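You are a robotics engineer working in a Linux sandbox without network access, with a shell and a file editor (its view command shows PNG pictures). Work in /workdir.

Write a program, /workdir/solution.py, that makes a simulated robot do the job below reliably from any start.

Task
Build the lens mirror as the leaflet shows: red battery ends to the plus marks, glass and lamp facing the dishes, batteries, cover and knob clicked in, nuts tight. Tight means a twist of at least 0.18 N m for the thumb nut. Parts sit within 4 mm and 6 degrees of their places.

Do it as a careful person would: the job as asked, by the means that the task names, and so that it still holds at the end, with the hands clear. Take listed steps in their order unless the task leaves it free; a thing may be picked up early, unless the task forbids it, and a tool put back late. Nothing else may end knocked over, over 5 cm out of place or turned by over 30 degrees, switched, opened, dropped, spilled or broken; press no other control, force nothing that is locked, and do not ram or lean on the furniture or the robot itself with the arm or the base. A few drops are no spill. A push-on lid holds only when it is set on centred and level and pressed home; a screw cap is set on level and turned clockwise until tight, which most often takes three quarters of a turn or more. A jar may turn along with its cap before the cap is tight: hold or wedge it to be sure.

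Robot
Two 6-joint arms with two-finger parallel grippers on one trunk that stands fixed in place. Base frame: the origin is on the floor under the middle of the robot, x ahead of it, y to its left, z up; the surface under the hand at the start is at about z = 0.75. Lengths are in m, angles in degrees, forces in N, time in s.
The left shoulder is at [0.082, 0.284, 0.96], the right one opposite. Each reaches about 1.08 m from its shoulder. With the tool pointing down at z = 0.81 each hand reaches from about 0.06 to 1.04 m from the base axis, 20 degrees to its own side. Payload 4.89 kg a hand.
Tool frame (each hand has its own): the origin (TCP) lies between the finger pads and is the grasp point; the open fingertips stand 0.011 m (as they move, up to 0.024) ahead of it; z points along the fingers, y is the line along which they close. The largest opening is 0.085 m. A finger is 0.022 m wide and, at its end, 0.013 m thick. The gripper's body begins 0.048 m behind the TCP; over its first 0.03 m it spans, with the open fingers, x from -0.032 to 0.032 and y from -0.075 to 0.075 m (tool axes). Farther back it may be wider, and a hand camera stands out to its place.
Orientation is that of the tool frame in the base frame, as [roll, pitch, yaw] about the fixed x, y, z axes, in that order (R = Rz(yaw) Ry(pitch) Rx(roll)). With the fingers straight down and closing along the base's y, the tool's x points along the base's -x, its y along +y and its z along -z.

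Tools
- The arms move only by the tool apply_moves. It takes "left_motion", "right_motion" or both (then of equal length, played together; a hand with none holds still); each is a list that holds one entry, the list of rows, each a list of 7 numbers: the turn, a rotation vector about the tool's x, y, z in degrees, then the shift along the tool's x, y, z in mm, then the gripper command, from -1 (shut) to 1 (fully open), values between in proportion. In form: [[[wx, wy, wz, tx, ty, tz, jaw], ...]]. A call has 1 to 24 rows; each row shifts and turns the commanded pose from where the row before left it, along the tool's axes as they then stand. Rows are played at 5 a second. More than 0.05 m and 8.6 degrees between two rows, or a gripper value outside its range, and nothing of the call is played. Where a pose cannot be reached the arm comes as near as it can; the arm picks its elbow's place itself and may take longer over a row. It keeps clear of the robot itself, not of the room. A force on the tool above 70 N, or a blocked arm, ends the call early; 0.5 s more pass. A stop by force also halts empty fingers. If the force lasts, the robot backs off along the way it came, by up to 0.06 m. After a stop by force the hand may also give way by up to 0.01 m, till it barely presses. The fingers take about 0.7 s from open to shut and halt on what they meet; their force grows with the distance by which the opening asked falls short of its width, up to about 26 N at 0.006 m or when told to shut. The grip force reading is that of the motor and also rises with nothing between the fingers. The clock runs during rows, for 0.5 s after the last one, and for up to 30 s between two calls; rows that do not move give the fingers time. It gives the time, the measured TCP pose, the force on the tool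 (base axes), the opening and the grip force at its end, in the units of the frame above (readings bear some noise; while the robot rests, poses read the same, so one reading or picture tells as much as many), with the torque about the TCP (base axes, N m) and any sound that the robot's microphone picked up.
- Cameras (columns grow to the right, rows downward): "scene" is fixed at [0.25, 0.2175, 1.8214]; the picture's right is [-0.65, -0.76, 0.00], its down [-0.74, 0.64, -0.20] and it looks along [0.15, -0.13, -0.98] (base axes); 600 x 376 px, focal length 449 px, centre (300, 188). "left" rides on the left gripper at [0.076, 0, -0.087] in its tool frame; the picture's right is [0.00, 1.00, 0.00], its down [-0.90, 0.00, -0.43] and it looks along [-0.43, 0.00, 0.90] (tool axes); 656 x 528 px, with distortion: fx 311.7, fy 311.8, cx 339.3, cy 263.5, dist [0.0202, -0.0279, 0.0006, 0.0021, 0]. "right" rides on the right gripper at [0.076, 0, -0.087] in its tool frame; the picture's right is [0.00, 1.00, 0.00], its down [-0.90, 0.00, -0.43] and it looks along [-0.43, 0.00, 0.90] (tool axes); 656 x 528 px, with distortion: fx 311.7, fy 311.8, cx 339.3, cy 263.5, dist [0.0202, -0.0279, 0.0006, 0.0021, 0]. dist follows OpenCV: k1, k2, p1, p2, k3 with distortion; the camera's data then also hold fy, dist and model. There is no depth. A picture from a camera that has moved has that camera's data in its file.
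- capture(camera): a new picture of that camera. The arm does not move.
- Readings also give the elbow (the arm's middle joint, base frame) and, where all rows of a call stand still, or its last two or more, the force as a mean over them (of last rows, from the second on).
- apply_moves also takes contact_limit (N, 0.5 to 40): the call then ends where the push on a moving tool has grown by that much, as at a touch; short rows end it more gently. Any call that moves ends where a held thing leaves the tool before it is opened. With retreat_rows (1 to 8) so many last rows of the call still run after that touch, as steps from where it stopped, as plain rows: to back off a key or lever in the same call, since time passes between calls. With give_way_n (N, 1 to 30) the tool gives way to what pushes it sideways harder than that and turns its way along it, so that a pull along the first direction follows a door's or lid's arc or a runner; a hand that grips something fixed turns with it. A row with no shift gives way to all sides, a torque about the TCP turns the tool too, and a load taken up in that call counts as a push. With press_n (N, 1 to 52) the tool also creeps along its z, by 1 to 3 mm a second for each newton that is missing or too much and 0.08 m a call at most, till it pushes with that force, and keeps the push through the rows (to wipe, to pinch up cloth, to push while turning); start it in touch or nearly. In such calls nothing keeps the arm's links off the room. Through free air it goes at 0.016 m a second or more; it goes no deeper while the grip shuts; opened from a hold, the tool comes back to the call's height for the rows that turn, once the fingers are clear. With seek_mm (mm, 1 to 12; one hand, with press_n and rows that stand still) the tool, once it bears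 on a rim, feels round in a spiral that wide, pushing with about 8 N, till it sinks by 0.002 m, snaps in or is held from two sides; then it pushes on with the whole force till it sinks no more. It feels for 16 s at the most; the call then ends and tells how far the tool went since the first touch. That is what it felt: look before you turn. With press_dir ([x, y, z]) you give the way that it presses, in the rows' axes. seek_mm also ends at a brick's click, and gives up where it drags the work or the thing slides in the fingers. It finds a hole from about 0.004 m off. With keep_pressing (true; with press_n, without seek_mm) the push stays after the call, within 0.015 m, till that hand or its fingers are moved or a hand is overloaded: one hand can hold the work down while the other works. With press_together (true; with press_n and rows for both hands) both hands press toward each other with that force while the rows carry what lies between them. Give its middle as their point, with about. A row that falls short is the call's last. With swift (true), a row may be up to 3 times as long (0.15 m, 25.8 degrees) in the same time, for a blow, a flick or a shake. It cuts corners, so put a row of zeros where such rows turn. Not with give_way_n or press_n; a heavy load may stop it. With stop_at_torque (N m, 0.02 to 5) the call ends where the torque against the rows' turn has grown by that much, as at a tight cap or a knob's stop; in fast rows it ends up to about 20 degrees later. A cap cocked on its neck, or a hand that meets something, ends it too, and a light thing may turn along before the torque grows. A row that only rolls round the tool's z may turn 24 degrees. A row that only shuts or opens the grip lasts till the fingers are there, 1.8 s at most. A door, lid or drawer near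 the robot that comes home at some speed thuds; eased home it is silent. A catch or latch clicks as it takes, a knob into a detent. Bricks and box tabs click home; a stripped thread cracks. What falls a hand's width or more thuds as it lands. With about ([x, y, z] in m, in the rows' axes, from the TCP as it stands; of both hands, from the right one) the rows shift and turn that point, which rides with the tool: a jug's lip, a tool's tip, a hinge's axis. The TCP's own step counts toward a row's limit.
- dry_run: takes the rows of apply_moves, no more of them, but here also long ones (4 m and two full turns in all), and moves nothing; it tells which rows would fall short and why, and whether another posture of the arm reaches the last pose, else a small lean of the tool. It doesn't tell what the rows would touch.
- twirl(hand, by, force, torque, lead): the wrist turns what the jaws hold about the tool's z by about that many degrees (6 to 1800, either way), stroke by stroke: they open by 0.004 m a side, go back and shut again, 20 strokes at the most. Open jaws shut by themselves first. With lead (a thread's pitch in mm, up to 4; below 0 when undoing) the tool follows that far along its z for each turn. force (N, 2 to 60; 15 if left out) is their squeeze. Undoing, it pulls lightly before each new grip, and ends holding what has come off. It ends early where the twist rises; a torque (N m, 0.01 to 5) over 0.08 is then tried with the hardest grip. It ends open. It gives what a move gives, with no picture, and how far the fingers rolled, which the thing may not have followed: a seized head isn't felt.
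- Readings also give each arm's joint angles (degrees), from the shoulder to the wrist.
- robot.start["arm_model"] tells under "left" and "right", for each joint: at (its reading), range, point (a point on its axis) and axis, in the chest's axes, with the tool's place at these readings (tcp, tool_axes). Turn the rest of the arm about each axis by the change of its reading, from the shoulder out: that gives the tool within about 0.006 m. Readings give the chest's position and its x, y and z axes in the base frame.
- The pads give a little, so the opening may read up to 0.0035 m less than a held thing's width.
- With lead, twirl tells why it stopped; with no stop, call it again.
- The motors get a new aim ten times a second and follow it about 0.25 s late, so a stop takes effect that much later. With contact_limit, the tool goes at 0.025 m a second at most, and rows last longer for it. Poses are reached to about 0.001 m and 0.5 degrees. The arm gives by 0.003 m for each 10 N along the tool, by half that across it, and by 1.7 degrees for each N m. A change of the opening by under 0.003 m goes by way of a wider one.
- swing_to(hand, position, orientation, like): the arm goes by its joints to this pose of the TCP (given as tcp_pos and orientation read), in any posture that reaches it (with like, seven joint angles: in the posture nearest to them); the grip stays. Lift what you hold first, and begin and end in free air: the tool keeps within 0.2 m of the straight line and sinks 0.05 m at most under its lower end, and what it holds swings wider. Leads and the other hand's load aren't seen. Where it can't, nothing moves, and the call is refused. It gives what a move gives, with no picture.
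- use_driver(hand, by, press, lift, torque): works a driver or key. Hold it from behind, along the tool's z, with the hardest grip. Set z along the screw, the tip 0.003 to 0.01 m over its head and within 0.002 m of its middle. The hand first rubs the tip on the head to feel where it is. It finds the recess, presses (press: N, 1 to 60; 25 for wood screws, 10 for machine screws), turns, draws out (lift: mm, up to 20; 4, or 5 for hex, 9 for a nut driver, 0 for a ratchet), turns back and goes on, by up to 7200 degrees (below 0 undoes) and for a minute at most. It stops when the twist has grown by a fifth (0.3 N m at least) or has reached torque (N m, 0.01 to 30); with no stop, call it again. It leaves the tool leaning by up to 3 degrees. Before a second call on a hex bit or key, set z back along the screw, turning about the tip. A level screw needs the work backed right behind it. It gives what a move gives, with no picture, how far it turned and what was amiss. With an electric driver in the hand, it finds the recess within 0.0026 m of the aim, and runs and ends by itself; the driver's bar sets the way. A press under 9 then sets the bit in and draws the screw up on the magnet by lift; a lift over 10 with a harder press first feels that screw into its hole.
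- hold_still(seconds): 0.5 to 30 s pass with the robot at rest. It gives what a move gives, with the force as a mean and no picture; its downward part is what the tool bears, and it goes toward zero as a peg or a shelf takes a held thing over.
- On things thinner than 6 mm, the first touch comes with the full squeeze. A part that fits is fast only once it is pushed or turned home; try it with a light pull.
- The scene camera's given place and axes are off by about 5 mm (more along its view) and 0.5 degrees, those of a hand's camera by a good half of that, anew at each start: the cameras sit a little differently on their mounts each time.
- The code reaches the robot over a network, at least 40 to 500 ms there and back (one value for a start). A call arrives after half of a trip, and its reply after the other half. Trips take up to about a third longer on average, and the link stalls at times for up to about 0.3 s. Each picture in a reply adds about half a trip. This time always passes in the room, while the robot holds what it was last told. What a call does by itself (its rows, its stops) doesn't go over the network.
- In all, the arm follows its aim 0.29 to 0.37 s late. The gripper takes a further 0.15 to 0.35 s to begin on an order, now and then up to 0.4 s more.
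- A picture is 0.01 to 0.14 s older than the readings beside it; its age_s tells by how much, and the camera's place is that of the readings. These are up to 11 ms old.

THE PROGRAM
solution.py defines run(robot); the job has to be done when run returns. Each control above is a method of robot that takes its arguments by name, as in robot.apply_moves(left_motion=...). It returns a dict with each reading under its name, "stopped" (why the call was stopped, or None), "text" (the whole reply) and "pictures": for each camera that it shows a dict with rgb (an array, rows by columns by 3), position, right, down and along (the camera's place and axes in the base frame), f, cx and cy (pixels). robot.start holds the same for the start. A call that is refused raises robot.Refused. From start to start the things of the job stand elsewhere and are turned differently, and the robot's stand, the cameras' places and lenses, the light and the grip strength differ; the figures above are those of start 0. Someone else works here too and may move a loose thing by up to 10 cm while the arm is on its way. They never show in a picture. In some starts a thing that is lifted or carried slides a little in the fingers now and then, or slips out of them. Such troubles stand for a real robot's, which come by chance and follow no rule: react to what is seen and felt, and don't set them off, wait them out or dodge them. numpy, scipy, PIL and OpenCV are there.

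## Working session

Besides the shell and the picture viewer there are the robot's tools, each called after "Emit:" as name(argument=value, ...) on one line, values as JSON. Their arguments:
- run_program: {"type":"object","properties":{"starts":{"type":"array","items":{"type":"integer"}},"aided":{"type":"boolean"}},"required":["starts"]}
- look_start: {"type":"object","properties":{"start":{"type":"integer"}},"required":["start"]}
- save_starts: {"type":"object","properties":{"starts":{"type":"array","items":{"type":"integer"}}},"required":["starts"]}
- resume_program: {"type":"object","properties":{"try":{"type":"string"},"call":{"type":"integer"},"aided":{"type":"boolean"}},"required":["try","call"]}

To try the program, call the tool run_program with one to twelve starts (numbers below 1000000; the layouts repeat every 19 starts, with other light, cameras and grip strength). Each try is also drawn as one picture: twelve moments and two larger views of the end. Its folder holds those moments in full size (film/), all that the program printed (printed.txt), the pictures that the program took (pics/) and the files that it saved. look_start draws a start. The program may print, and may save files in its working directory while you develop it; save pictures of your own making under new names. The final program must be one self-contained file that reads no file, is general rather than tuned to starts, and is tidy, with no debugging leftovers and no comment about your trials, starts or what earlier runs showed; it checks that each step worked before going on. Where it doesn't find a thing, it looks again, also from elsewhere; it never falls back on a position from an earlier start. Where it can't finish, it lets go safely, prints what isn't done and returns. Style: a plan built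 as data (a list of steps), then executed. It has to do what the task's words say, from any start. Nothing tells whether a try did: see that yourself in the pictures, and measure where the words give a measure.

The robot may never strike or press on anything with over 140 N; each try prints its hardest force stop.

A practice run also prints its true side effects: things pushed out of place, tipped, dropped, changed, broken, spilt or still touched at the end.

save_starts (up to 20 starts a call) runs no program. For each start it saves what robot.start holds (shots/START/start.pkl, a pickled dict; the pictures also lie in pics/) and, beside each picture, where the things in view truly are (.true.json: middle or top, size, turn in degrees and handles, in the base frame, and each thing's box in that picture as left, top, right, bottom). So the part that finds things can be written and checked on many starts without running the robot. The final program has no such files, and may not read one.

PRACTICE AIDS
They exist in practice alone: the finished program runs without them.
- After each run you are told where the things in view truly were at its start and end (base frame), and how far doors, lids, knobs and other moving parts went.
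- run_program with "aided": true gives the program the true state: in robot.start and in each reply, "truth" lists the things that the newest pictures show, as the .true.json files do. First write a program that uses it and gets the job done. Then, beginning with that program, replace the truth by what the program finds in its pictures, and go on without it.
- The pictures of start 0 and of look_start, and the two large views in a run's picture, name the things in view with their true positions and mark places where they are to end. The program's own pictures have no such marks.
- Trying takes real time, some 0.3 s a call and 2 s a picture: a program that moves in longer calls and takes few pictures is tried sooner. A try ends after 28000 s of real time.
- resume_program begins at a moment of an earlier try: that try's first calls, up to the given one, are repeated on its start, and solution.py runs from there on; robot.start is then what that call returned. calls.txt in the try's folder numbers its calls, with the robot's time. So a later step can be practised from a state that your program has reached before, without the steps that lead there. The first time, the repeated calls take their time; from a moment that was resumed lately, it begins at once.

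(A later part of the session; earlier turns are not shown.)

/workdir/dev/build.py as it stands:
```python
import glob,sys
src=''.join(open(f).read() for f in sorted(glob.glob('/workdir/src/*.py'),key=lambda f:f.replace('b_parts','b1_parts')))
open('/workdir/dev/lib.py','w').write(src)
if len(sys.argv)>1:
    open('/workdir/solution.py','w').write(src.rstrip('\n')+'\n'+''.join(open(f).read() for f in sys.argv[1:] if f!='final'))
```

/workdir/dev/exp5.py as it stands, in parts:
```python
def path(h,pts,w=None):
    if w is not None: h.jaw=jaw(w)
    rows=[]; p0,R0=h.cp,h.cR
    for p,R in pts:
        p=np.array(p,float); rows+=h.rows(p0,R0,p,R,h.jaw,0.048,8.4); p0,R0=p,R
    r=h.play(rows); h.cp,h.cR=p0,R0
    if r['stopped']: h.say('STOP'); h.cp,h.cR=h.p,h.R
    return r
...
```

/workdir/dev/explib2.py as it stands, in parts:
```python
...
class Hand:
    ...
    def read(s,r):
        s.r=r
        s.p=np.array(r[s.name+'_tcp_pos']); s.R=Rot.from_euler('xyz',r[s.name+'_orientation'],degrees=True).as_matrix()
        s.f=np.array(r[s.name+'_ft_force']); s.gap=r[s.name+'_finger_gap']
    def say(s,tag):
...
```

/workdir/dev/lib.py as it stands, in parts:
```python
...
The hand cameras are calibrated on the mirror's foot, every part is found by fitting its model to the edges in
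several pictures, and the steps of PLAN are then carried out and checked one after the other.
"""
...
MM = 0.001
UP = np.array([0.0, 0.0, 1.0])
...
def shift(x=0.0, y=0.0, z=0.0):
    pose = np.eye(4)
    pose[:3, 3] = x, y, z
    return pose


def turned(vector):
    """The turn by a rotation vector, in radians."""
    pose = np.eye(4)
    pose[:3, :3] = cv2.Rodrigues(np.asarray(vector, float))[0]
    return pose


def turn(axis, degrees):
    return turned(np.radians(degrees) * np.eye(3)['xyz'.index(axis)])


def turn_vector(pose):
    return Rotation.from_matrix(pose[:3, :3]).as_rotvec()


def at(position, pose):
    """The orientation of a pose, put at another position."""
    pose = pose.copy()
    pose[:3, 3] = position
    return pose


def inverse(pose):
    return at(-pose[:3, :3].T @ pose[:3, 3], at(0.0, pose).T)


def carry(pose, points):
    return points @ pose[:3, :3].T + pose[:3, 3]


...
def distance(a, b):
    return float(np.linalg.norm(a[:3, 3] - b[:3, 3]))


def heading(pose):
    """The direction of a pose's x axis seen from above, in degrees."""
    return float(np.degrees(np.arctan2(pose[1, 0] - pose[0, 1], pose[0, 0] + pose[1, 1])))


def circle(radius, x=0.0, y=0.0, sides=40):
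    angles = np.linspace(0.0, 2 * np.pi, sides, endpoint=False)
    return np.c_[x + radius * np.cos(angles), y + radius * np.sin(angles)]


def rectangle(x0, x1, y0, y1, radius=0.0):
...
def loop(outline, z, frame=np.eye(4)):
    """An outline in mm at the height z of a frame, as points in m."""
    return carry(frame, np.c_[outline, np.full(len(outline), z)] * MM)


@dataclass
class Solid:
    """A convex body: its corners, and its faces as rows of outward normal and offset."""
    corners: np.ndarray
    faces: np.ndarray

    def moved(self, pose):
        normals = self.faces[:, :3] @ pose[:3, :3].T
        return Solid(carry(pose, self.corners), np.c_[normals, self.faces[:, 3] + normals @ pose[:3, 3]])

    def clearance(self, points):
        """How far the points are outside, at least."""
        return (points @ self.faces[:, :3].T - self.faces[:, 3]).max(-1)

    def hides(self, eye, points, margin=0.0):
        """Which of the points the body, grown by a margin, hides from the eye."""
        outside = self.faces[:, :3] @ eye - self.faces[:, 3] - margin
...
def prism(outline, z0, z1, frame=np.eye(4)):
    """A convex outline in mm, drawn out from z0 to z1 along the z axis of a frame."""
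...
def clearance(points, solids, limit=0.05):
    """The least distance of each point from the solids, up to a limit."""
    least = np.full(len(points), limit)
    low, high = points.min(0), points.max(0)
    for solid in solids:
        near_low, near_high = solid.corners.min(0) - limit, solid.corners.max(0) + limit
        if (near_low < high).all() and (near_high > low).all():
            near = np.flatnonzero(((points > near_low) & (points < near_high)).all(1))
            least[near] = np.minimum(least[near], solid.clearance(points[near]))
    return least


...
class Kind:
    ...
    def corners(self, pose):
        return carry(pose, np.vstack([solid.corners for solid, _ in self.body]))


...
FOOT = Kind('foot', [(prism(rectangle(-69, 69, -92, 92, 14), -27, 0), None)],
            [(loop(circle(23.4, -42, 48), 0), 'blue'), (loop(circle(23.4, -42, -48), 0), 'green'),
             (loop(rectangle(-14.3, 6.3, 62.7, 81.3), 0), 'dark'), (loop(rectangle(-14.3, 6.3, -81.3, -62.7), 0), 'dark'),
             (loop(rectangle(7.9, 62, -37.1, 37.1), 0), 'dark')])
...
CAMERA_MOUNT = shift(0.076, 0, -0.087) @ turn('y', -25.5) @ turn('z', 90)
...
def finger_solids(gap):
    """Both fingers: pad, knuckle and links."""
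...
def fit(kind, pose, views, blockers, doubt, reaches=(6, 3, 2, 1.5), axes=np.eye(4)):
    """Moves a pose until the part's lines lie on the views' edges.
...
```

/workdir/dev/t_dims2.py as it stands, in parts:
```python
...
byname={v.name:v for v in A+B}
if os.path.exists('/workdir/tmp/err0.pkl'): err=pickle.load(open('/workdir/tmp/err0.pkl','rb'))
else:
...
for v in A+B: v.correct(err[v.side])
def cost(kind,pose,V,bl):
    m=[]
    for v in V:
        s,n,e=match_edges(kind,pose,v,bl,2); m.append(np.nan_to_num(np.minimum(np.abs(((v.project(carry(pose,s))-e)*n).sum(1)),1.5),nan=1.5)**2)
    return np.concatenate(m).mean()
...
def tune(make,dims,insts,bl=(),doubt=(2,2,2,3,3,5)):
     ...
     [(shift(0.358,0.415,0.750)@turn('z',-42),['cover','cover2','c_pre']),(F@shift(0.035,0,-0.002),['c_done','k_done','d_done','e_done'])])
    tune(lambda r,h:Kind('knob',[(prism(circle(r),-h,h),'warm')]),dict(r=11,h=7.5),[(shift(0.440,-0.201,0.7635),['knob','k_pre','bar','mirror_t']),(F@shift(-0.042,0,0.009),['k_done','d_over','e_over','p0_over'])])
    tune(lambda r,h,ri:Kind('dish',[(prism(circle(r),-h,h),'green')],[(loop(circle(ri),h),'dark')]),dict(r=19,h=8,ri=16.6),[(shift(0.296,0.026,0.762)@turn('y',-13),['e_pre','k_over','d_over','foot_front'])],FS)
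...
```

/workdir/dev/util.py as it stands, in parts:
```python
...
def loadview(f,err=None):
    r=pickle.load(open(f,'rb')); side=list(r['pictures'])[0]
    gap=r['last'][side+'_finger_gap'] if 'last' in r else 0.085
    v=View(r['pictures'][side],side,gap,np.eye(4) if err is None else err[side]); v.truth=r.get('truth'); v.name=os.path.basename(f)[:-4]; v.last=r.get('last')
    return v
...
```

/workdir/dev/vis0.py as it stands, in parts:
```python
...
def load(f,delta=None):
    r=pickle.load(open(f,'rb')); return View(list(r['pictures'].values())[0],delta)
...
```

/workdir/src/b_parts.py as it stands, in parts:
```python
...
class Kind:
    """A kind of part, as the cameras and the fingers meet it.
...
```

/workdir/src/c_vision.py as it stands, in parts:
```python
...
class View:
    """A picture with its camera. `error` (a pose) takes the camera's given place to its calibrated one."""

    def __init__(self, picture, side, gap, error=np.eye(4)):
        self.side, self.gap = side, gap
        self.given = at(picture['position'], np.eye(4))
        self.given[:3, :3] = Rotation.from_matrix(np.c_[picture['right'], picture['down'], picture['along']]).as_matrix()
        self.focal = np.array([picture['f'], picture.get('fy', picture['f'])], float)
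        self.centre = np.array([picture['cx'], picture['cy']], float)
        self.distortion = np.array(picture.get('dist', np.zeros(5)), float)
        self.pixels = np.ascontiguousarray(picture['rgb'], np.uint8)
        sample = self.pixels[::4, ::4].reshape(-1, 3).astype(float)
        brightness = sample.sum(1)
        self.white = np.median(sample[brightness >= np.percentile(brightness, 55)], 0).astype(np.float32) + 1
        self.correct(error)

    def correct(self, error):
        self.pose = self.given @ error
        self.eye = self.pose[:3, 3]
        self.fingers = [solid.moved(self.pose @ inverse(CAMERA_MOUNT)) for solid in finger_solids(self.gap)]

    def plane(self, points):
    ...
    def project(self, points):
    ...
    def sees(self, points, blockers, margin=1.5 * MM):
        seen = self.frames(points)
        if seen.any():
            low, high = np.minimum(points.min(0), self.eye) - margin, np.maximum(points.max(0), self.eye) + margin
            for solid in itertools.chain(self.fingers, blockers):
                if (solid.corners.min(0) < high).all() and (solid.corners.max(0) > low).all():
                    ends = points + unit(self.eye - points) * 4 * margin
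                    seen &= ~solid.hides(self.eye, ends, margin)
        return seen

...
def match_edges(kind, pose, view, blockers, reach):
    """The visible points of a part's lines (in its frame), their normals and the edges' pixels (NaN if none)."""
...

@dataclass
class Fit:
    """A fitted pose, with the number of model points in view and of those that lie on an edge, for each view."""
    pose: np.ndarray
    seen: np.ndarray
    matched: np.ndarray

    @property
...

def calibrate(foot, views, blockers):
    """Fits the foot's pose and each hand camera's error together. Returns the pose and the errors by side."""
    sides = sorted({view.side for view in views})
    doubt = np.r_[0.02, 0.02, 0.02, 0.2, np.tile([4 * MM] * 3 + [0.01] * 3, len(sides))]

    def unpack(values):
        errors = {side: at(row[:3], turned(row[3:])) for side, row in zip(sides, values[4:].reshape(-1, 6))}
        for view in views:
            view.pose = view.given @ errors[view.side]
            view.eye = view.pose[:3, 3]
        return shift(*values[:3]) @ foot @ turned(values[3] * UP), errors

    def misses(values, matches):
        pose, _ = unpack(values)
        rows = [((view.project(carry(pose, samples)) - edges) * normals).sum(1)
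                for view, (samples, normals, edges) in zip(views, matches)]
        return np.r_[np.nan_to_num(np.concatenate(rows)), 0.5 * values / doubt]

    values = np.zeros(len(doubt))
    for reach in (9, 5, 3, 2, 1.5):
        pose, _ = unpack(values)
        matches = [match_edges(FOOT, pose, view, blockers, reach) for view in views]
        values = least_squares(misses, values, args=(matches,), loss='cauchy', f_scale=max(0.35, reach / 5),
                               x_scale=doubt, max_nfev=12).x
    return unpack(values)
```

```bash
cd /workdir/dev && cat > t_cal4.py <<'E'
from util import *
np.set_printoptions(suppress=True)
def rep(tag,V,F):
    foot,err=calibrate(shift(*F),V,[]); e=list(err.values())[0]
    res=[]
    for v in V:
        v.correct(e); f=fit(FOOT,foot,[v],[],(2,2,0,0,0,2),(2,1.5)); res.append(round(distance(f.pose,foot)*1e3,2))
    print(tag,np.round((foot[:3,3]-F)*1e3,2),round(heading(foot),2),np.round(e[:3,3]*1e3,1),np.round(np.degrees(turn_vector(e)),2),res)
for s,F in ((1,(0.3734,0.0294,0.783)),(4,(0.4734,-0.0206,0.783)),(6,(0.4734,-0.0706,0.783)),(12,(0.5734,-0.1206,0.783))):
  for side in('left','right'):
    rep(f'{s} {side}',[loadview(f) for f in sorted(glob.glob(f'/workdir/runs/007_start{s}/cal_{side}*.pkl')+glob.glob(f'/workdir/runs/007_start{s}/sv_{side}[23].pkl')+glob.glob(f'/workdir/runs/007_start{s}/first_{side}.pkl'))],F)
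F=(0.42337,0.02939,0.783)
r6=lambda *n:[loadview(f'/workdir/runs/006_start0/{k}.pkl') for k in n]
rep('0 left',r6('lcal0','lcal1','lcal2','lcal3','lcal4','b0_done','b0_over','b0_drop'),F)
rep('0 left late',r6('b1_done','b2_done','c_over','c_done','p0_over','p1_over','p0_done','p1_done'),F)
rep('0 right late',r6('k_over','k_done','d_over','d_done','e_over','e_done','m_over','m_done','n_over'),F)
E
python t_cal4.py; grep -n 'mirror foot' ../runs/006_start0/printed.txt | head -20; grep -h REL ../runs/007_start*/printed.txt | awk 'NR%6==2' | cut -c1-140
```

```text
1 left [-0.05 -1.08  1.43] 0.09 [-0.5 -1.4 -7.7] [0.06 0.36 0.16] [0.07, 0.09, 0.04, 0.14, 0.01, 0.09, 0.12]
1 right [-0.7  -0.35  0.55] 0.05 [3.6 0.1 6.3] [ 0.26  0.02 -0.24] [0.07, 0.16, 0.12, 0.18, 0.22, 0.05, 0.31]
4 left [-0.65  0.31  1.51] 0.03 [-0.8  1.2  5. ] [ 0.03 -0.17  0.02] [0.17, 0.1, 0.1, 0.18, 0.21, 0.06, 0.07]
4 right [ 0.37 -0.22  0.17] 0.04 [ 1.2 -2.6 -4.4] [-0.54  0.08 -0.04] [0.16, 0.14, 0.11, 0.15, 0.41, 0.13, 0.12]
6 left [ 0.2  -0.17  1.56] 0.11 [ 1.2 -2.1  0.5] [-0.05  0.01 -0.09] [0.33, 0.02, 0.1, 0.35, 0.12, 0.08, 0.16]
6 right [-0.84 -1.27  0.28] 0.11 [ 1.8  1.1 -0.1] [-0.1   0.3   0.01] [0.16, 0.11, 0.04, 0.72, 0.08, 0.17, 0.14]
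12 left [-0.59 -0.97  1.43] 0.04 [ 1.1 -1.2 -3.9] [-0.31 -0.09 -0.34] [0.18, 0.14, 0.13, 0.45, 0.18, 0.05, 0.17]
12 right [-0.46  0.43  0.51] 0.11 [-2.9  0.1 -4.2] [ 0.14  0.08 -0.01] [0.15, 0.22, 0.18, 0.0, 0.03, 0.06, 0.11]
0 left [-0.9  -0.08  1.33] -0.03 [-0.6  0.7 -5.6] [0.07 0.05 0.04] [0.25, 0.05, 0.08, 0.17, 0.15, 0.09, 0.1, 0.11]
0 left late [-0.52 -0.29 79.04] -0.17 [  0.2  34.  -75.6] [ 0.05 -0.15  0.06] [0.14, 0.15, 0.04, 0.09, 0.78, 0.67, 0.12, 0.3]
0 right late [ 0.56  0.15 -9.54] -0.02 [ 1.2 -5.7  9.8] [-0.11 -0.03 -0.28] [0.13, 0.11, 0.17, 0.15, 0.03, 0.15, 0.2, 0.4, 0.22]
19:   TRUTH b0_done mirror foot [([0.423, 0.029, 0.775], -90.0, 0)]
36:   TRUTH b1_done mirror foot [([0.423, 0.029, 0.775], -90.0, 0)]
56:   TRUTH b2_done mirror foot [([0.423, 0.029, 0.775], -90.0, 0)]
71:   TRUTH c_done mirror foot [([0.424, 0.029, 0.775], -90.0, 0)]
85:   TRUTH k_done mirror foot [([0.424, 0.029, 0.775], -90.0, 0)]
98:   TRUTH d_done mirror foot [([0.424, 0.029, 0.775], -90.0, 0)]
110:   TRUTH e_done mirror foot [([0.424, 0.029, 0.775], -90.0, 0)]
124:   TRUTH p0_done mirror foot [([0.424, 0.029, 0.775], -90.0, 0)]
138:   TRUTH p1_done mirror foot [([0.424, 0.029, 0.775], -90.0, 0)]
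   REL p0 69.5 None [([-0.0, -0.0, -64.0], -90.0, 0)] 0.0199
   REL p1 92.0 None [([1.0, -34.0, -116.0], -90.0, 0)] 0.0
   REL m 114.5 None [([-0.0, 1.0, -53.0], -90.0, 0)] 0.0119
   REL p0 67.0 None [([0.0, -10.0, -94.0], -90.0, 7)] 0.0
   REL p1 87.0 None [([0.0, -0.0, -60.0], -90.0, 0)] 0.0197
   REL m 110.7 None [([0.0, -3.0, -52.0], -90.0, 0)] 0.0121
   REL p0 68.6 None [([0.0, -1.0, -62.0], -90.0, 0)] 0.02
   REL p1 94.0 None [([-31.0, -28.0, -97.0], -90.0, 0)] 0.0
   REL m 114.5 None [([0.0, -2.0, -49.0], -90.0, 0)] 0.0119
   REL p0 66.3 None [([-0.0, -1.0, -62.0], -90.0, 0)] 0.0199
   REL m 97.0 None [([-1.0, -0.0, -52.0], -90.0, 0)] 0.0119
   REL m 107.4 stopped in row 6 (right hand): the force on the tool changed by as much as was asked; the commanded pose now lies on the row'
```

```bash
cd /workdir && for s in 1 4 6; do echo == $s; grep -v -e resync -e fine runs/007_start$s/printed.txt | sed -e 's/   */ /g' -e 's/, /,/g' | cut -c1-200 | head -24; done
```

```text
== 1
F [0.3734 0.0294 0.783 ]
 grip 0 [] [0.4677,0.2842,0.917] [-179.9,0.0,90.2] f [1.1,-0.1,0.2] t [0.01,0.0,0.0] gap 0.0199
 REL p0 68.5 None [([0.0,-0.0,-63.0],-90.0,0)] 0.0199
 REL p0 69.5 None [([-0.0,-0.0,-64.0],-90.0,0)] 0.0199
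 REL p0 71.0 None [([0.0,-0.0,-64.0],-90.0,0)] 0.0199
 REL p0 72.5 None [([0.0,0.0,-63.0],-90.0,0)] 0.0199
 REL p0 74.8 None [([-0.0,0.0,-64.0],-90.0,0)] 0.0199
 REL p0 76.2 None [([0.0,0.0,-64.0],-90.0,0)] 0.0199
 touch ['stopped in row 8 (left hand): TOUCH'] [0.468,0.2844,0.9171] [179.7,0.1,89.7] f [0.8,0.5,-0.2] t [0.0,0.02,0.01] gap 0.0199
 REL p0 79.8 stopped in row 8 (left hand): the force on the tool changed by as much as was asked; the commanded pose now lies on the row's line,as far along as the tool got [([0.0,-0.0,-63.0],-90.0,0)
 grip 0.036 [] [0.4679,0.2844,0.9171] [179.7,0.1,89.7] f [0.1,-0.3,0.4] t [-0.01,0.01,0.01] gap 0.0364
 grip 0 [] [0.4673,0.2484,0.9688] [179.8,0.3,-0.4] f [0.7,-0.3,-0.6] t [-0.01,0.0,-0.02] gap 0.0
 REL p1 92.0 None [([1.0,-34.0,-116.0],-90.0,0)] 0.0
 REL p1 94.0 None [([-34.0,35.0,-97.0],-90.0,0)] 0.0
 LOST [] [0.5028,0.2488,0.9501] [-179.8,0.2,-0.4] f [-0.7,0.3,0.2] t [-0.02,0.04,0.01] gap 0.0
 REL p1 96.4 None [([-34.0,35.0,-97.0],-90.0,0)] 0.0
 after [] [0.5028,0.2488,0.9501] [-179.8,0.2,-0.4] f [-0.1,0.8,0.1] t [-0.01,0.01,0.01] gap 0.0
 grip 0.036 [] [0.5028,0.2488,0.95] [-179.8,0.2,-0.4] f [-0.2,-0.5,0.1] t [-0.02,0.04,0.0] gap 0.0359
 grip 0 [] [0.4721,-0.1842,0.8727] [178.8,0.1,-90.1] f [-5.7,-0.3,1.3] t [-0.04,0.59,0.01] gap 0.0119
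 REL m 110.7 None [([-2.0,1.0,-53.0],-90.0,2)] 0.0119
 REL m 111.8 None [([0.0,1.0,-53.0],-90.0,0)] 0.0119
 REL m 113.3 None [([-0.0,1.0,-53.0],-90.0,0)] 0.0119
 REL m 114.5 None [([-0.0,1.0,-53.0],-90.0,0)] 0.0119
 REL m 116.6 None [([-0.0,1.0,-53.0],-90.0,0)] 0.0119
== 4
F [ 0.4734 -0.0206 0.783 ]
 grip 0 [] [0.568,0.2347,0.9155] [179.9,0.0,90.0] f [0.2,1.8,-0.1] t [-0.01,-0.02,-0.02] gap 0.02
 REL p0 64.7 None [([0.0,-1.0,-62.0],-90.0,0)] 0.02
 REL p0 65.8 None [([0.0,-1.0,-61.0],-90.0,0)] 0.02
 REL p0 67.2 None [([0.0,-1.0,-62.0],-90.0,0)] 0.02
 REL p0 68.6 None [([0.0,-1.0,-62.0],-90.0,0)] 0.02
 REL p0 70.6 None [([0.0,-0.0,-62.0],-90.0,0)] 0.02
 REL p0 72.0 None [([0.0,-1.0,-62.0],-90.0,0)] 0.02
 touch ['stopped in row 8 (left hand): TOUCH'] [0.5683,0.2344,0.9153] [179.9,0.0,90.0] f [0.3,-0.4,0.5] t [0.03,-0.04,0.01] gap 0.02
 REL p0 77.7 stopped in row 8 (left hand): the force on the tool changed by as much as was asked; the commanded pose now lies on the row's line,as far along as the tool got [([-0.0,-0.0,-62.0],-90.0,0
 grip 0.036 [] [0.5683,0.2344,0.9153] [179.9,0.0,90.0] f [0.5,-0.1,-0.7] t [-0.04,0.0,-0.01] gap 0.036
 grip 0 [] [0.5677,0.1957,0.9701] [-179.7,0.1,-5.6] f [-0.1,-0.5,-0.1] t [-0.01,0.01,0.0] gap 0.0
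 REL p1 89.9 None [([0.0,-32.0,-116.0],-90.0,1)] 0.0
 REL p1 91.8 None [([-31.0,-28.0,-97.0],-90.0,0)] 0.0
 LOST [] [0.5986,0.1925,0.9501] [-179.7,0.1,-5.2] f [0.1,-0.7,-0.4] t [0.0,0.02,-0.01] gap 0.0
 REL p1 94.0 None [([-31.0,-28.0,-97.0],-90.0,0)] 0.0
 after [] [0.5986,0.1925,0.9501] [-179.7,0.1,-5.2] f [-0.3,-0.3,0.3] t [0.01,0.03,0.01] gap 0.0
 grip 0.036 [] [0.5977,0.1931,0.9502] [-179.7,0.1,-5.2] f [-0.1,0.3,0.7] t [-0.01,-0.03,0.0] gap 0.0363
 grip 0 [] [0.5663,-0.231,0.8687] [-179.8,0.1,-90.0] f [1.3,0.5,0.6] t [-0.01,-0.08,0.0] gap 0.0119
 REL m 107.7 None [([1.0,-2.0,-49.0],-90.0,1)] 0.0119
 REL m 108.7 None [([0.0,-2.0,-49.0],-90.0,0)] 0.0119
 REL m 110.1 None [([-0.0,-2.0,-49.0],-90.0,1)] 0.0119
 REL m 111.3 None [([1.0,-2.0,-49.0],-90.0,0)] 0.0119
 REL m 113.1 None [([0.0,-2.0,-49.0],-90.0,0)] 0.0119
== 6
F [ 0.4734 -0.0706 0.783 ]
 grip 0 [] [0.5668,0.1852,0.916] [180.0,0.2,90.3] f [0.5,0.2,0.2] t [-0.01,0.0,0.01] gap 0.0199
 REL p0 61.2 None [([0.0,-1.0,-62.0],-90.0,0)] 0.0199
 REL p0 62.2 None [([0.0,-1.0,-63.0],-90.0,0)] 0.0199
 REL p0 63.5 None [([-0.0,-1.0,-62.0],-90.0,0)] 0.0199
 REL p0 64.8 None [([-0.0,-2.0,-63.0],-90.0,0)] 0.0199
 REL p0 66.3 None [([-0.0,-1.0,-62.0],-90.0,0)] 0.0199
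 REL p0 67.7 None [([0.0,-2.0,-63.0],-90.0,0)] 0.0199
 touch ['stopped in row 8 (left hand): TOUCH'] [0.5673,0.1849,0.9159] [180.0,0.2,89.8] f [0.2,0.6,0.2] t [0.02,-0.01,0.01] gap 0.0199
 REL p0 71.1 stopped in row 8 (left hand): the force on the tool changed by as much as was asked; the commanded pose now lies on the row's line,as far along as the tool got [([1.0,-1.0,-62.0],-90.0,0)
 grip 0.036 [] [0.5673,0.1849,0.9159] [180.0,0.2,89.8] f [-0.2,-0.1,-0.4] t [-0.01,0.04,-0.02] gap 0.0362
 grip 0 [] [0.569,0.1437,0.9699] [-179.6,0.1,-10.6] f [0.8,0.5,-1.0] t [0.03,0.02,0.0] gap 0.0001
 REL p1 82.4 None [([-1.0,-31.0,-117.0],-90.0,0)] 0.0001
 REL p1 83.3 None [([-29.0,-25.0,-97.0],-90.0,0)] 0.0001
 LOST [] [0.5974,0.1377,0.9504] [-179.6,0.2,-10.6] f [0.0,0.7,0.1] t [0.01,0.04,0.0] gap 0.0001
 REL p1 85.1 None [([-29.0,-25.0,-97.0],-90.0,0)] 0.0001
 after [] [0.5973,0.1378,0.9503] [-179.7,0.1,-10.6] f [0.8,-0.2,0.7] t [0.01,0.01,0.01] gap 0.0001
 grip 0.036 [] [0.5973,0.1378,0.9503] [-179.7,0.1,-10.6] f [0.4,-0.6,0.5] t [0.02,-0.02,0.01] gap 0.036
 grip 0 [] [0.5685,-0.2828,0.8719] [-179.9,0.2,-90.2] f [-0.7,-0.1,0.4] t [0.0,0.0,-0.03] gap 0.0119
 REL m 97.0 None [([-1.0,-0.0,-52.0],-90.0,0)] 0.0119
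 REL m 97.9 None [([-0.0,0.0,-52.0],-90.0,0)] 0.0119
 REL m 99.2 None [([0.0,0.0,-52.0],-90.0,0)] 0.0119
 REL m 100.3 None [([0.0,1.0,-52.0],-90.0,0)] 0.0119
 REL m 101.7 None [([-1.0,0.0,-53.0],-90.0,0)] 0.0119
```

```bash
cd /workdir && python - <<'E'
import json,collections
seen={}
for s in range(19):
    for t in json.load(open(f'/workdir/shots/{s}/pics/000_scene.true.json')) if False else []: pass
import glob
f=sorted(glob.glob('/workdir/shots/0/**/*.true.json',recursive=True)); print(f)
d=json.load(open([x for x in f if 'scene' in x][0])); d=d if isinstance(d,list) else list(d.values())[0]
for t in d: seen[t['name']]=t
for t in seen.values(): print(t)
E
python - <<'E'
p='/workdir/src/a_geometry.py'
s=open(p).read()
s=s.replace('''@dataclass
class Solid:
    """A convex body: its corners, and its faces as rows of outward normal and offset."""
    corners: np.ndarray
    faces: np.ndarray

''','''class Solid:
    """A convex body: its corners, and its faces as rows of outward normal and offset."""

    def __init__(self, corners, faces):
        self.corners, self.faces = corners, faces
        self.low, self.high = corners.min(0), corners.max(0)

''')
s=s.replace('''        near_low, near_high = solid.corners.min(0) - limit, solid.corners.max(0) + limit
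''','''        near_low, near_high = solid.low - limit, solid.high + limit
''')
open(p,'w').write(s)
p='/workdir/src/c_vision.py'
s=open(p).read()
s=s.replace('''    """A picture with its camera. `error` (a pose) takes the camera's given place to its calibrated one."""

    def __init__(self, picture, side, gap, error=np.eye(4)):
        self.side, self.gap = side, gap
''','''    """A picture of a hand camera, taken with the fingers a gap apart."""

    def __init__(self, picture, gap):
        self.gap = gap
''')
s=s.replace('''        self.correct(error)

    def correct(self, error):
        self.pose = self.given @ error
        self.eye = self.pose[:3, 3]
        self.fingers = [solid.moved(self.pose @ inverse(CAMERA_MOUNT)) for solid in finger_solids(self.gap)]
''','''        self.place(np.eye(4), np.eye(4))

    def place(self, frame, error):
        """Applies a calibration: `frame` takes the arm's base to the foot, `error` corrects the camera's mount."""
        self.pose = frame @ self.given @ error
        self.eye = self.pose[:3, 3]
        self.tool = frame @ self.given @ inverse(CAMERA_MOUNT)
        self.fingers = [solid.moved(self.tool) for solid in finger_solids(self.gap)]
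        return self
''')
s=s.replace("if (solid.corners.min(0) < high).all() and (solid.corners.max(0) > low).all():","if (solid.low < high).all() and (solid.high > low).all():")
i=s.index('def calibrate')
s=s[:i]+'''def calibrate(frame, views, blockers):
    """Fits an arm's frame and the error of its camera's mount to the foot in that camera's views."""
    doubt = np.r_[0.02, 0.02, 0.02, 0.2, [4 * MM] * 3, [0.01] * 3]

    def unpack(values):
        return at(values[:3], turned(values[3] * UP)) @ frame, at(values[4:7], turned(values[7:]))

    def misses(values, matches):
        moved, error = unpack(values)
        rows = []
        for view, (samples, normals, edges) in zip(views, matches):
            back = view.pose @ inverse(moved @ view.given @ error)
            rows.append(((view.project(carry(back, samples)) - edges) * normals).sum(1))
        return np.r_[np.nan_to_num(np.concatenate(rows)), 0.5 * values / doubt]

    values = np.zeros(len(doubt))
    for reach in (9, 5, 3, 2, 1.5):
        matches = [match_edges(FOOT, np.eye(4), view.place(*unpack(values)), blockers, reach) for view in views]
        values = least_squares(misses, values, args=(matches,), loss='cauchy', f_scale=max(0.35, reach / 5),
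                               x_scale=doubt, max_nfev=12).x
    return unpack(values)


'''
open(p,'w').write(s)
E
cat > dev/util.py <<'E'
import pickle,glob,os,time,sys
from lib import *
np.set_printoptions(suppress=True,linewidth=200)
def loadview(f,cal=None):
    r=pickle.load(open(f,'rb')); side=list(r['pictures'])[0]
    gap=r['last'][side+'_finger_gap'] if 'last' in r else 0.085
    v=View(r['pictures'][side],gap); v.side=side; v.truth=r.get('truth'); v.name=os.path.basename(f)[:-4]; v.last=r.get('last')
    if cal: v.place(*cal[side])
    return v
def draw(kind,pose,view,blockers=(),size=None,out=300,reach=1.5):
    px=view.project(kind.corners(pose)); c=(px.min(0)+px.max(0))/2; h=size or (px.max(0)-px.min(0)).max()/2*1.25+5
    k=out/(2*h); M=np.array([[k,0,out/2-k*c[0]],[0,k,out/2-k*c[1]]])
    im=cv2.warpAffine(view.pixels,M,(out,out),flags=cv2.INTER_CUBIC)[:,:,::-1].copy()
    s,n,e=match_edges(kind,pose,view,blockers,reach); p=view.project(carry(pose,s))
    for a,b,nn in zip(p,e,n):
        ok=np.isfinite(b[0]) and abs((a-b)@nn)<0.9
        cv2.circle(im,tuple(np.round(M@np.r_[a,1]).astype(int)),1,(255,255,255) if ok else (255,0,255),-1)
    cv2.putText(im,getattr(view,'name',''),(2,12),0,0.4,(0,255,255),1)
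    return im
def sheet(ims,cols,f='/workdir/tmp/a.png'):
    ims=list(ims)
    while len(ims)%cols: ims.append(ims[0]*0)
    cv2.imwrite(f,np.vstack([np.hstack(ims[i:i+cols]) for i in range(0,len(ims),cols)]))
def show(p): return f"{np.round(p[:3,3]*1e3,1)} {np.round(Rotation.from_matrix(p[:3,:3]).as_euler('xyz',degrees=True),1)}"
E
cd dev && python build.py && python - <<'E'
import re
s=open('t_dims2.py').read()
i=s.index("if os.path.exists"); j=s.index("def cost")
s=s[:i]+'''cal={}
for side,names in (('left',['lcal0','lcal1','lcal2','lcal3','lcal4','b0_done','b0_over','b0_drop']),('right',[v.name for v in A if v.name.startswith('foot_')])):
    fr,e=calibrate(inverse(F),[byname[n] for n in names],[]); cal[side]=(F@fr,e)
for v in A+B: v.place(*cal[v.side])
'''+s[j:]
s=s.replace("F@shift(-0.042,0,0.009),['k_done','d_over','e_over','p0_over']","F@shift(-0.042,0,0.009),['k_done','d_over','e_over','p0_over','n_over']")
open('t_dims2.py','w').write(s)
E
(OMP_NUM_THREADS=1 python t_dims2.py a > ../tmp/oa & OMP_NUM_THREADS=1 python t_dims2.py b > ../tmp/ob; wait; cat ../tmp/oa ../tmp/ob); python -c "
import cv2,numpy as np
cv2.imwrite('/workdir/tmp/c.png',cv2.resize(np.vstack([cv2.imread('/workdir/tmp/a.png'),cv2.imread('/workdir/tmp/b.png')]),None,fx=0.85,fy=0.85,interpolation=cv2.INTER_AREA))"
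```

```text
['/workdir/shots/0/pics/000_left.true.json', '/workdir/shots/0/pics/000_right.true.json', '/workdir/shots/0/pics/000_scene.true.json']
battery 0.915 0.445 {'r': 6.8, 'a': 24.0, 'm': 11.7}
     [517.6   4.2 762.4] [  1.6  -0.3 -80.9]
     [311.5 116.2 762. ] [ -1.4   0.6 160.7]
cover 1.567 1.118 {'a': 30, 'b': 39.8, 't': 4.9, 'hx': 15, 'hy': 5.0, 'h': 15.6}
     [357.9 415.  749.4] [  0.3   0.6 -42. ]
     [458.6  29.2 781.3] [0.1 1.7 0.3]
knob 1.292 0.834 {'r': 10.8, 'h': 6.9}
     [ 440.3 -200.7  762.7] [-1.5  1.3  0.6]
     [382.   29.3 791.3] [ 0.1 -1.2  1.1]
dish 0.718 0.491 {'r': 18.6, 'h': 7.4, 'ri': 16.6}
     [295.8  26.4 761.4] [ -0.2 -13.8  -0.4]
nut 1.211 1.097 {'r': 12.8, 'h': 7.6, 'ri': 3.3, 'hi': 7.8}
     [478.6 221.5 761. ] [ 0.6 -0.2 -1.1]
     [616.4  28.1 755.5] [ 0.3  1.  -0.3]
bar 1.11 0.865 {'a': 13, 'b': 88, 'h': 6.6, 'rr': 6, 'ri': 4.4, 'l': 16.8, 'lz0': -5, 'lz1': 4.4, 'ly': 57.4}
     [ 479.6 -276.5  762.1] [   0.1    0.3 -179.3]
     [420.   28.8 932. ] [ 0.1 -0.4 -0.5]
post 0.843 0.504 {'a': 9.2, 'b': 9, 'h': 161.0, 'g': 4.5, 'g0': 84.3, 'sy': 4.8, 'sh': 186.2}
     [518.  214.4 760. ] [ 0.2 -0.1 -1.8]
mirror 0.53 0.49 {'r': 59.3, 't': 5.8, 'tx': 4, 'ty': 70, 'tz': 10.3, 'rg': 54}
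     [ 518.7 -182.6  818.7] [ 0.1 -0.4  0. ]Traceback (most recent call last):
  File "<stdin>", line 8, in <module>
TypeError: 'float' object is not iterable
```

View /workdir/tmp/c.png

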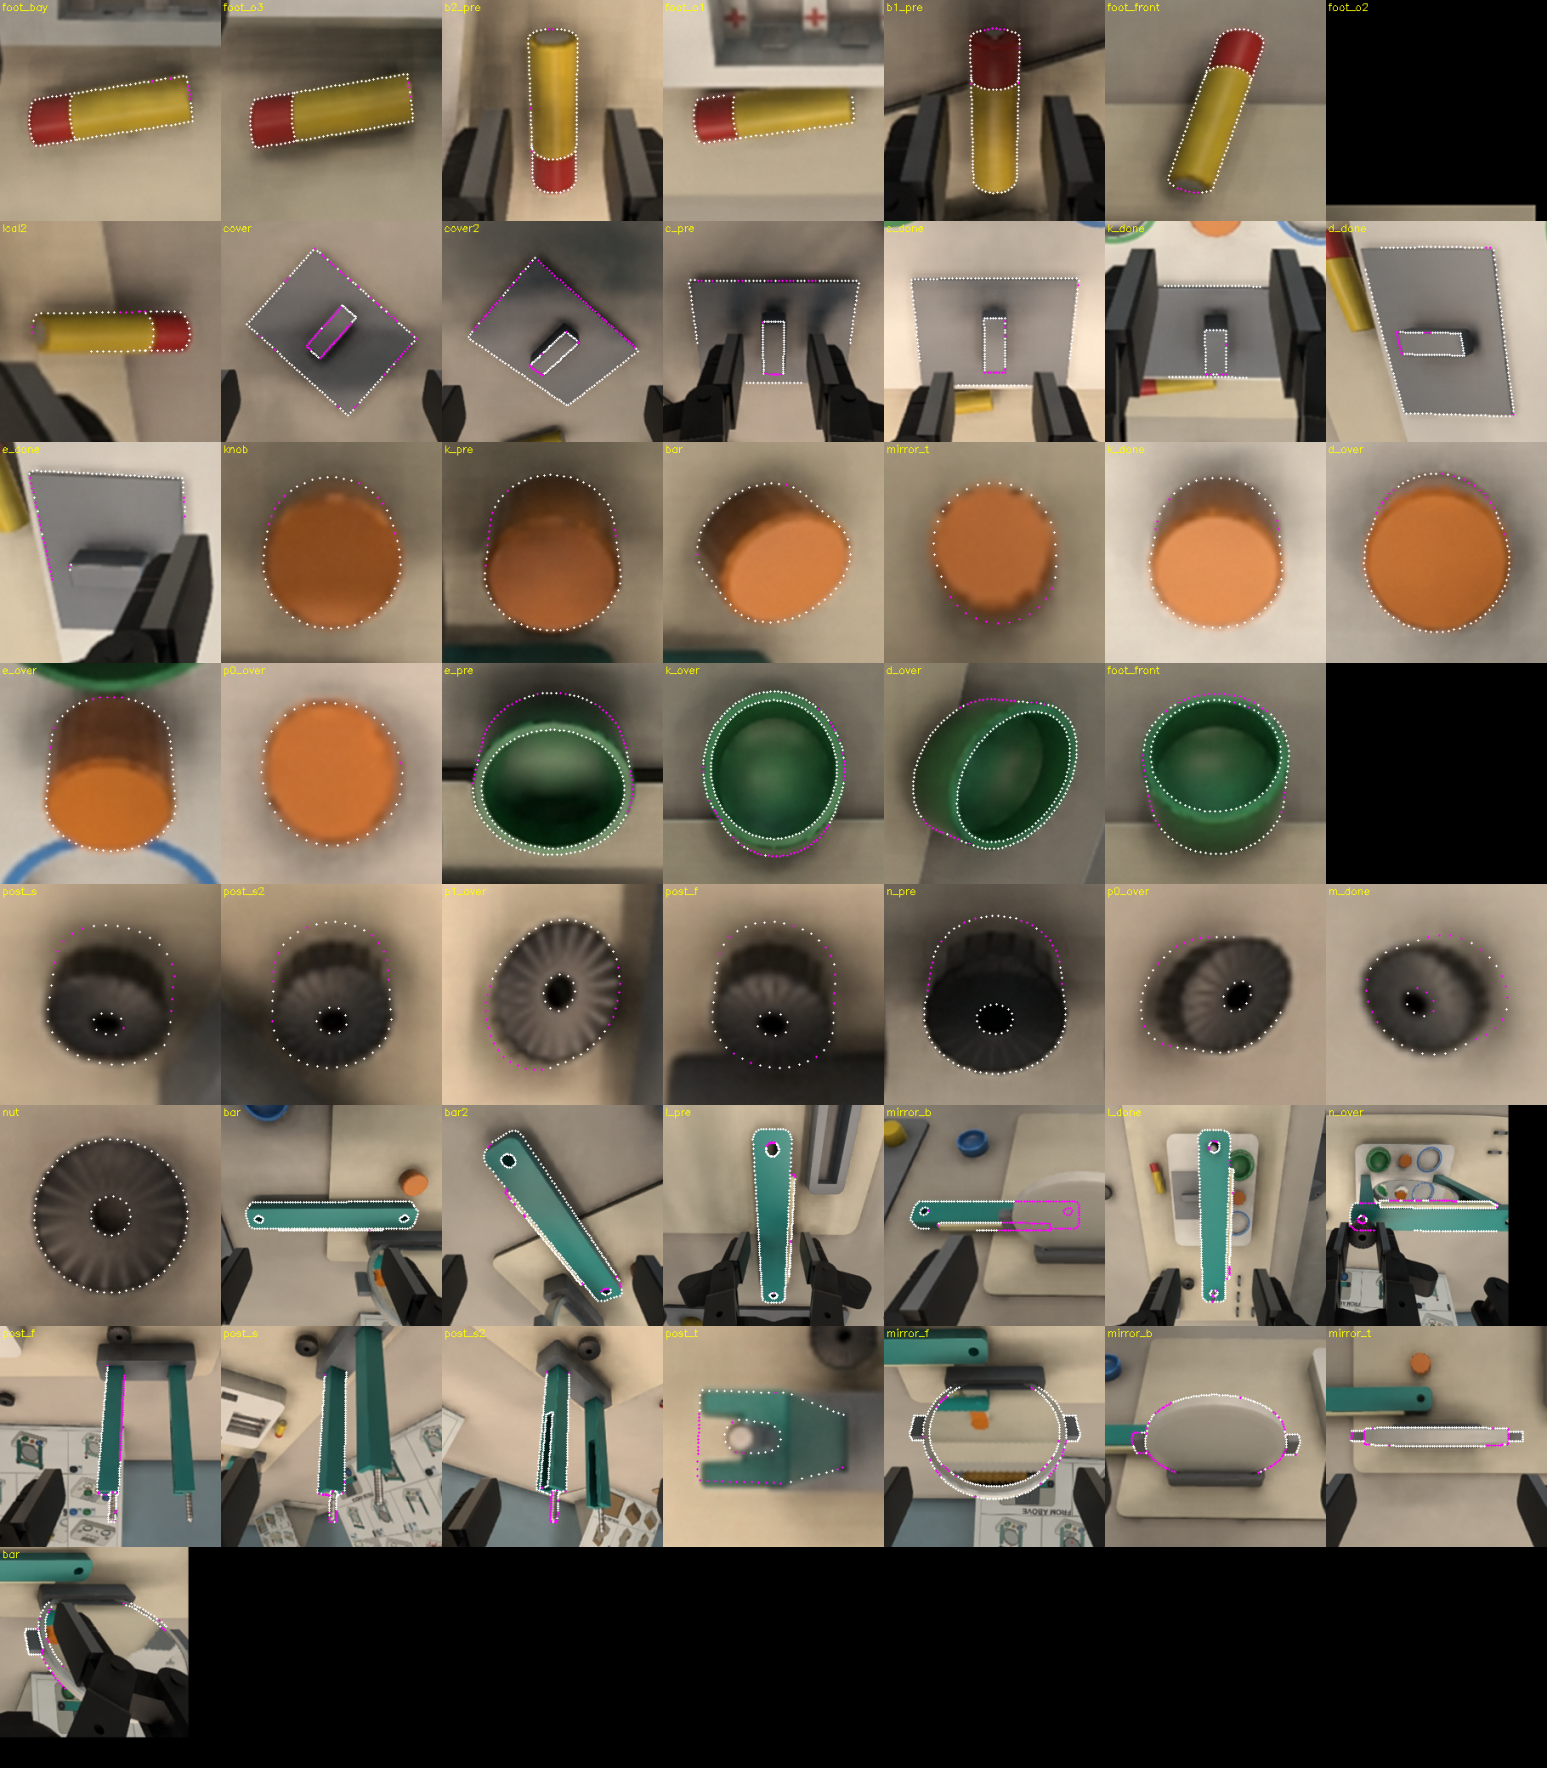

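```bash
cd /workdir/dev && cat > t_dims3.py <<'E'
from t_dims2 import *
d={t['name']:t for t in byname['foot_top'].truth+byname['cover'].truth+byname['bar'].truth+byname['nut'].truth+byname['post_f'].truth}
if sys.argv[1]=='a':
    print({k:t['size'] for k,t in d.items()})
    tune(lambda r,h0,ri:Kind('nut',[(prism(circle(r),h0,7),'dark')],[(loop(circle(ri),7),'dark')]),dict(r=12.8,h0=-2,ri=3.2),[(shift(0.478,0.221,0.763),['post_s','post_s2','p1_over','post_f']),(shift(0.616,0.028,0.757),['n_pre','p0_over','m_done','nut'])],FIT)
    tune(lambda r,h0,h1:Kind('knob',[(prism(circle(r),h0,h1),'warm')]),dict(r=11,h0=-6,h1=7),[(shift(0.440,-0.201,0.7635),['knob','k_pre','bar','mirror_t']),(F@shift(-0.042,0,0.009),['k_done','d_over','e_over','p0_over','n_over'])],doubt=(1,1,0.01,.1,.1,.1))
    tune(lambda a,b,t0,t,hx,hy,h:Kind('cover',[(box(-a,a,-b,b,t0,t),'dark'),(box(-hx,hx,-hy,hy,t,h),None)],[(loop(rectangle(-hx,hx,-hy,hy),h),'light')]),dict(a=30,b=40,t0=2,t=4,hx=15,hy=5.6,h=16),
     [(shift(0.358,0.415,0.750)@turn('z',-42),['cover','cover2','c_pre']),(F@shift(0.035,0,-0.0015),['c_done','k_done','d_done','e_done'])],doubt=(1,1,0.01,.1,.1,1))
else:
    tune(lambda a,b,rr,h,g,g0:Kind('post',[(prism(rectangle(-a,a,-b,b,rr),0,h),'teal'),(prism(circle(3,0,4,12),h,187),None)],[(loop(rectangle(-g,g,-h,-g0),-b,ALONG_Y),'dark')]),dict(a=10,b=9,rr=2,h=163,g=4.5,g0=85),
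      [(shift(0.5184,0.2144,0.760),['post_f','post_s','post_s2','post_t']),(shift(0.5184,0.2844,0.760),['post_f','post_s','post_t','p1_pre'])],FIT,(1,1,0.01,1,1,2))
sheet(ims,8,'/workdir/tmp/%s.png'%sys.argv[1])
E
(OMP_NUM_THREADS=1 python t_dims3.py a > ../tmp/oa & OMP_NUM_THREADS=1 python t_dims3.py b > ../tmp/ob; wait; cat ../tmp/oa ../tmp/ob)
```

```text
post 1.163 0.829 {'a': 10, 'b': 9, 'rr': 1.8, 'h': 160.2, 'g': 4.5, 'g0': 85}
     [517.8 214.1 760. ] [ 0.   0.1 -1.5]
     [518.1 283.9 760. ] [-0.1  0.1 -1.2]Traceback (most recent call last):
  File "/workdir/dev/t_dims3.py", line 4, in <module>
    print({k:t['size'] for k,t in d.items()})
             ~^^^^^^^^
KeyError: 'size'
```

```bash
cd /workdir/dev && sed -i "s/t\['size'\]/t.get('size')/" t_dims3.py && OMP_NUM_THREADS=1 python t_dims3.py a
```

```text
{'grooved post': [0.018, 0.02, 0.187], 'lens dish': [0.038, 0.038, 0.016], 'round mirror': [0.141, 0.012, 0.119], 'lamp bar': [0.176, 0.03, 0.014], 'battery': [0.014, 0.05, 0.014], 'thumb nut': [0.026, 0.026, 0.014], 'battery cover': [0.08, 0.06, 0.017], 'dimmer knob': [0.022, 0.022, 0.015], 'mirror foot': [0.184, 0.138, 0.037], 'mirror board': [0.616, 0.256, 0.032], 'mirror leaflet': [0.42, 0.193, 0.265], 'lens box': [0.088, 0.052, 0.018], 'wipes box': [0.08, 0.048, 0.016], 'brown mailer right inner wall': None, 'short peg': [0.038, 0.038, 0.045], 'long peg': [0.028, 0.028, 0.075], 'washed cap': [0.029, 0.029, 0.022], 'bottle brush': [0.019, 0.019, 0.112]}
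nut 0.654 0.631 {'r': 12.8, 'h0': -2.4, 'ri': 3.2}
     [478.4 221.5 761.8] [ 0.6  0.8 -0.5]
     [616.3  28.1 756.3] [0.5 2.2 0.5]
knob 1.581 0.898 {'r': 11, 'h0': -7.2, 'h1': 5.8}
     [ 440.2 -200.7  763.5] [-0.  0.  0.]
     [381.9  29.3 792. ] [-0.  0.  0.]
cover 1.481 1.054 {'a': 30, 'b': 40, 't0': 2.4, 't': 4, 'hx': 14.6, 'hy': 5.2, 'h': 14.8}
     [358.  415.2 750. ] [  0.1   0.  -42. ]
     [458.7  29.2 781.5] [-0.   0.2  0.1]
```

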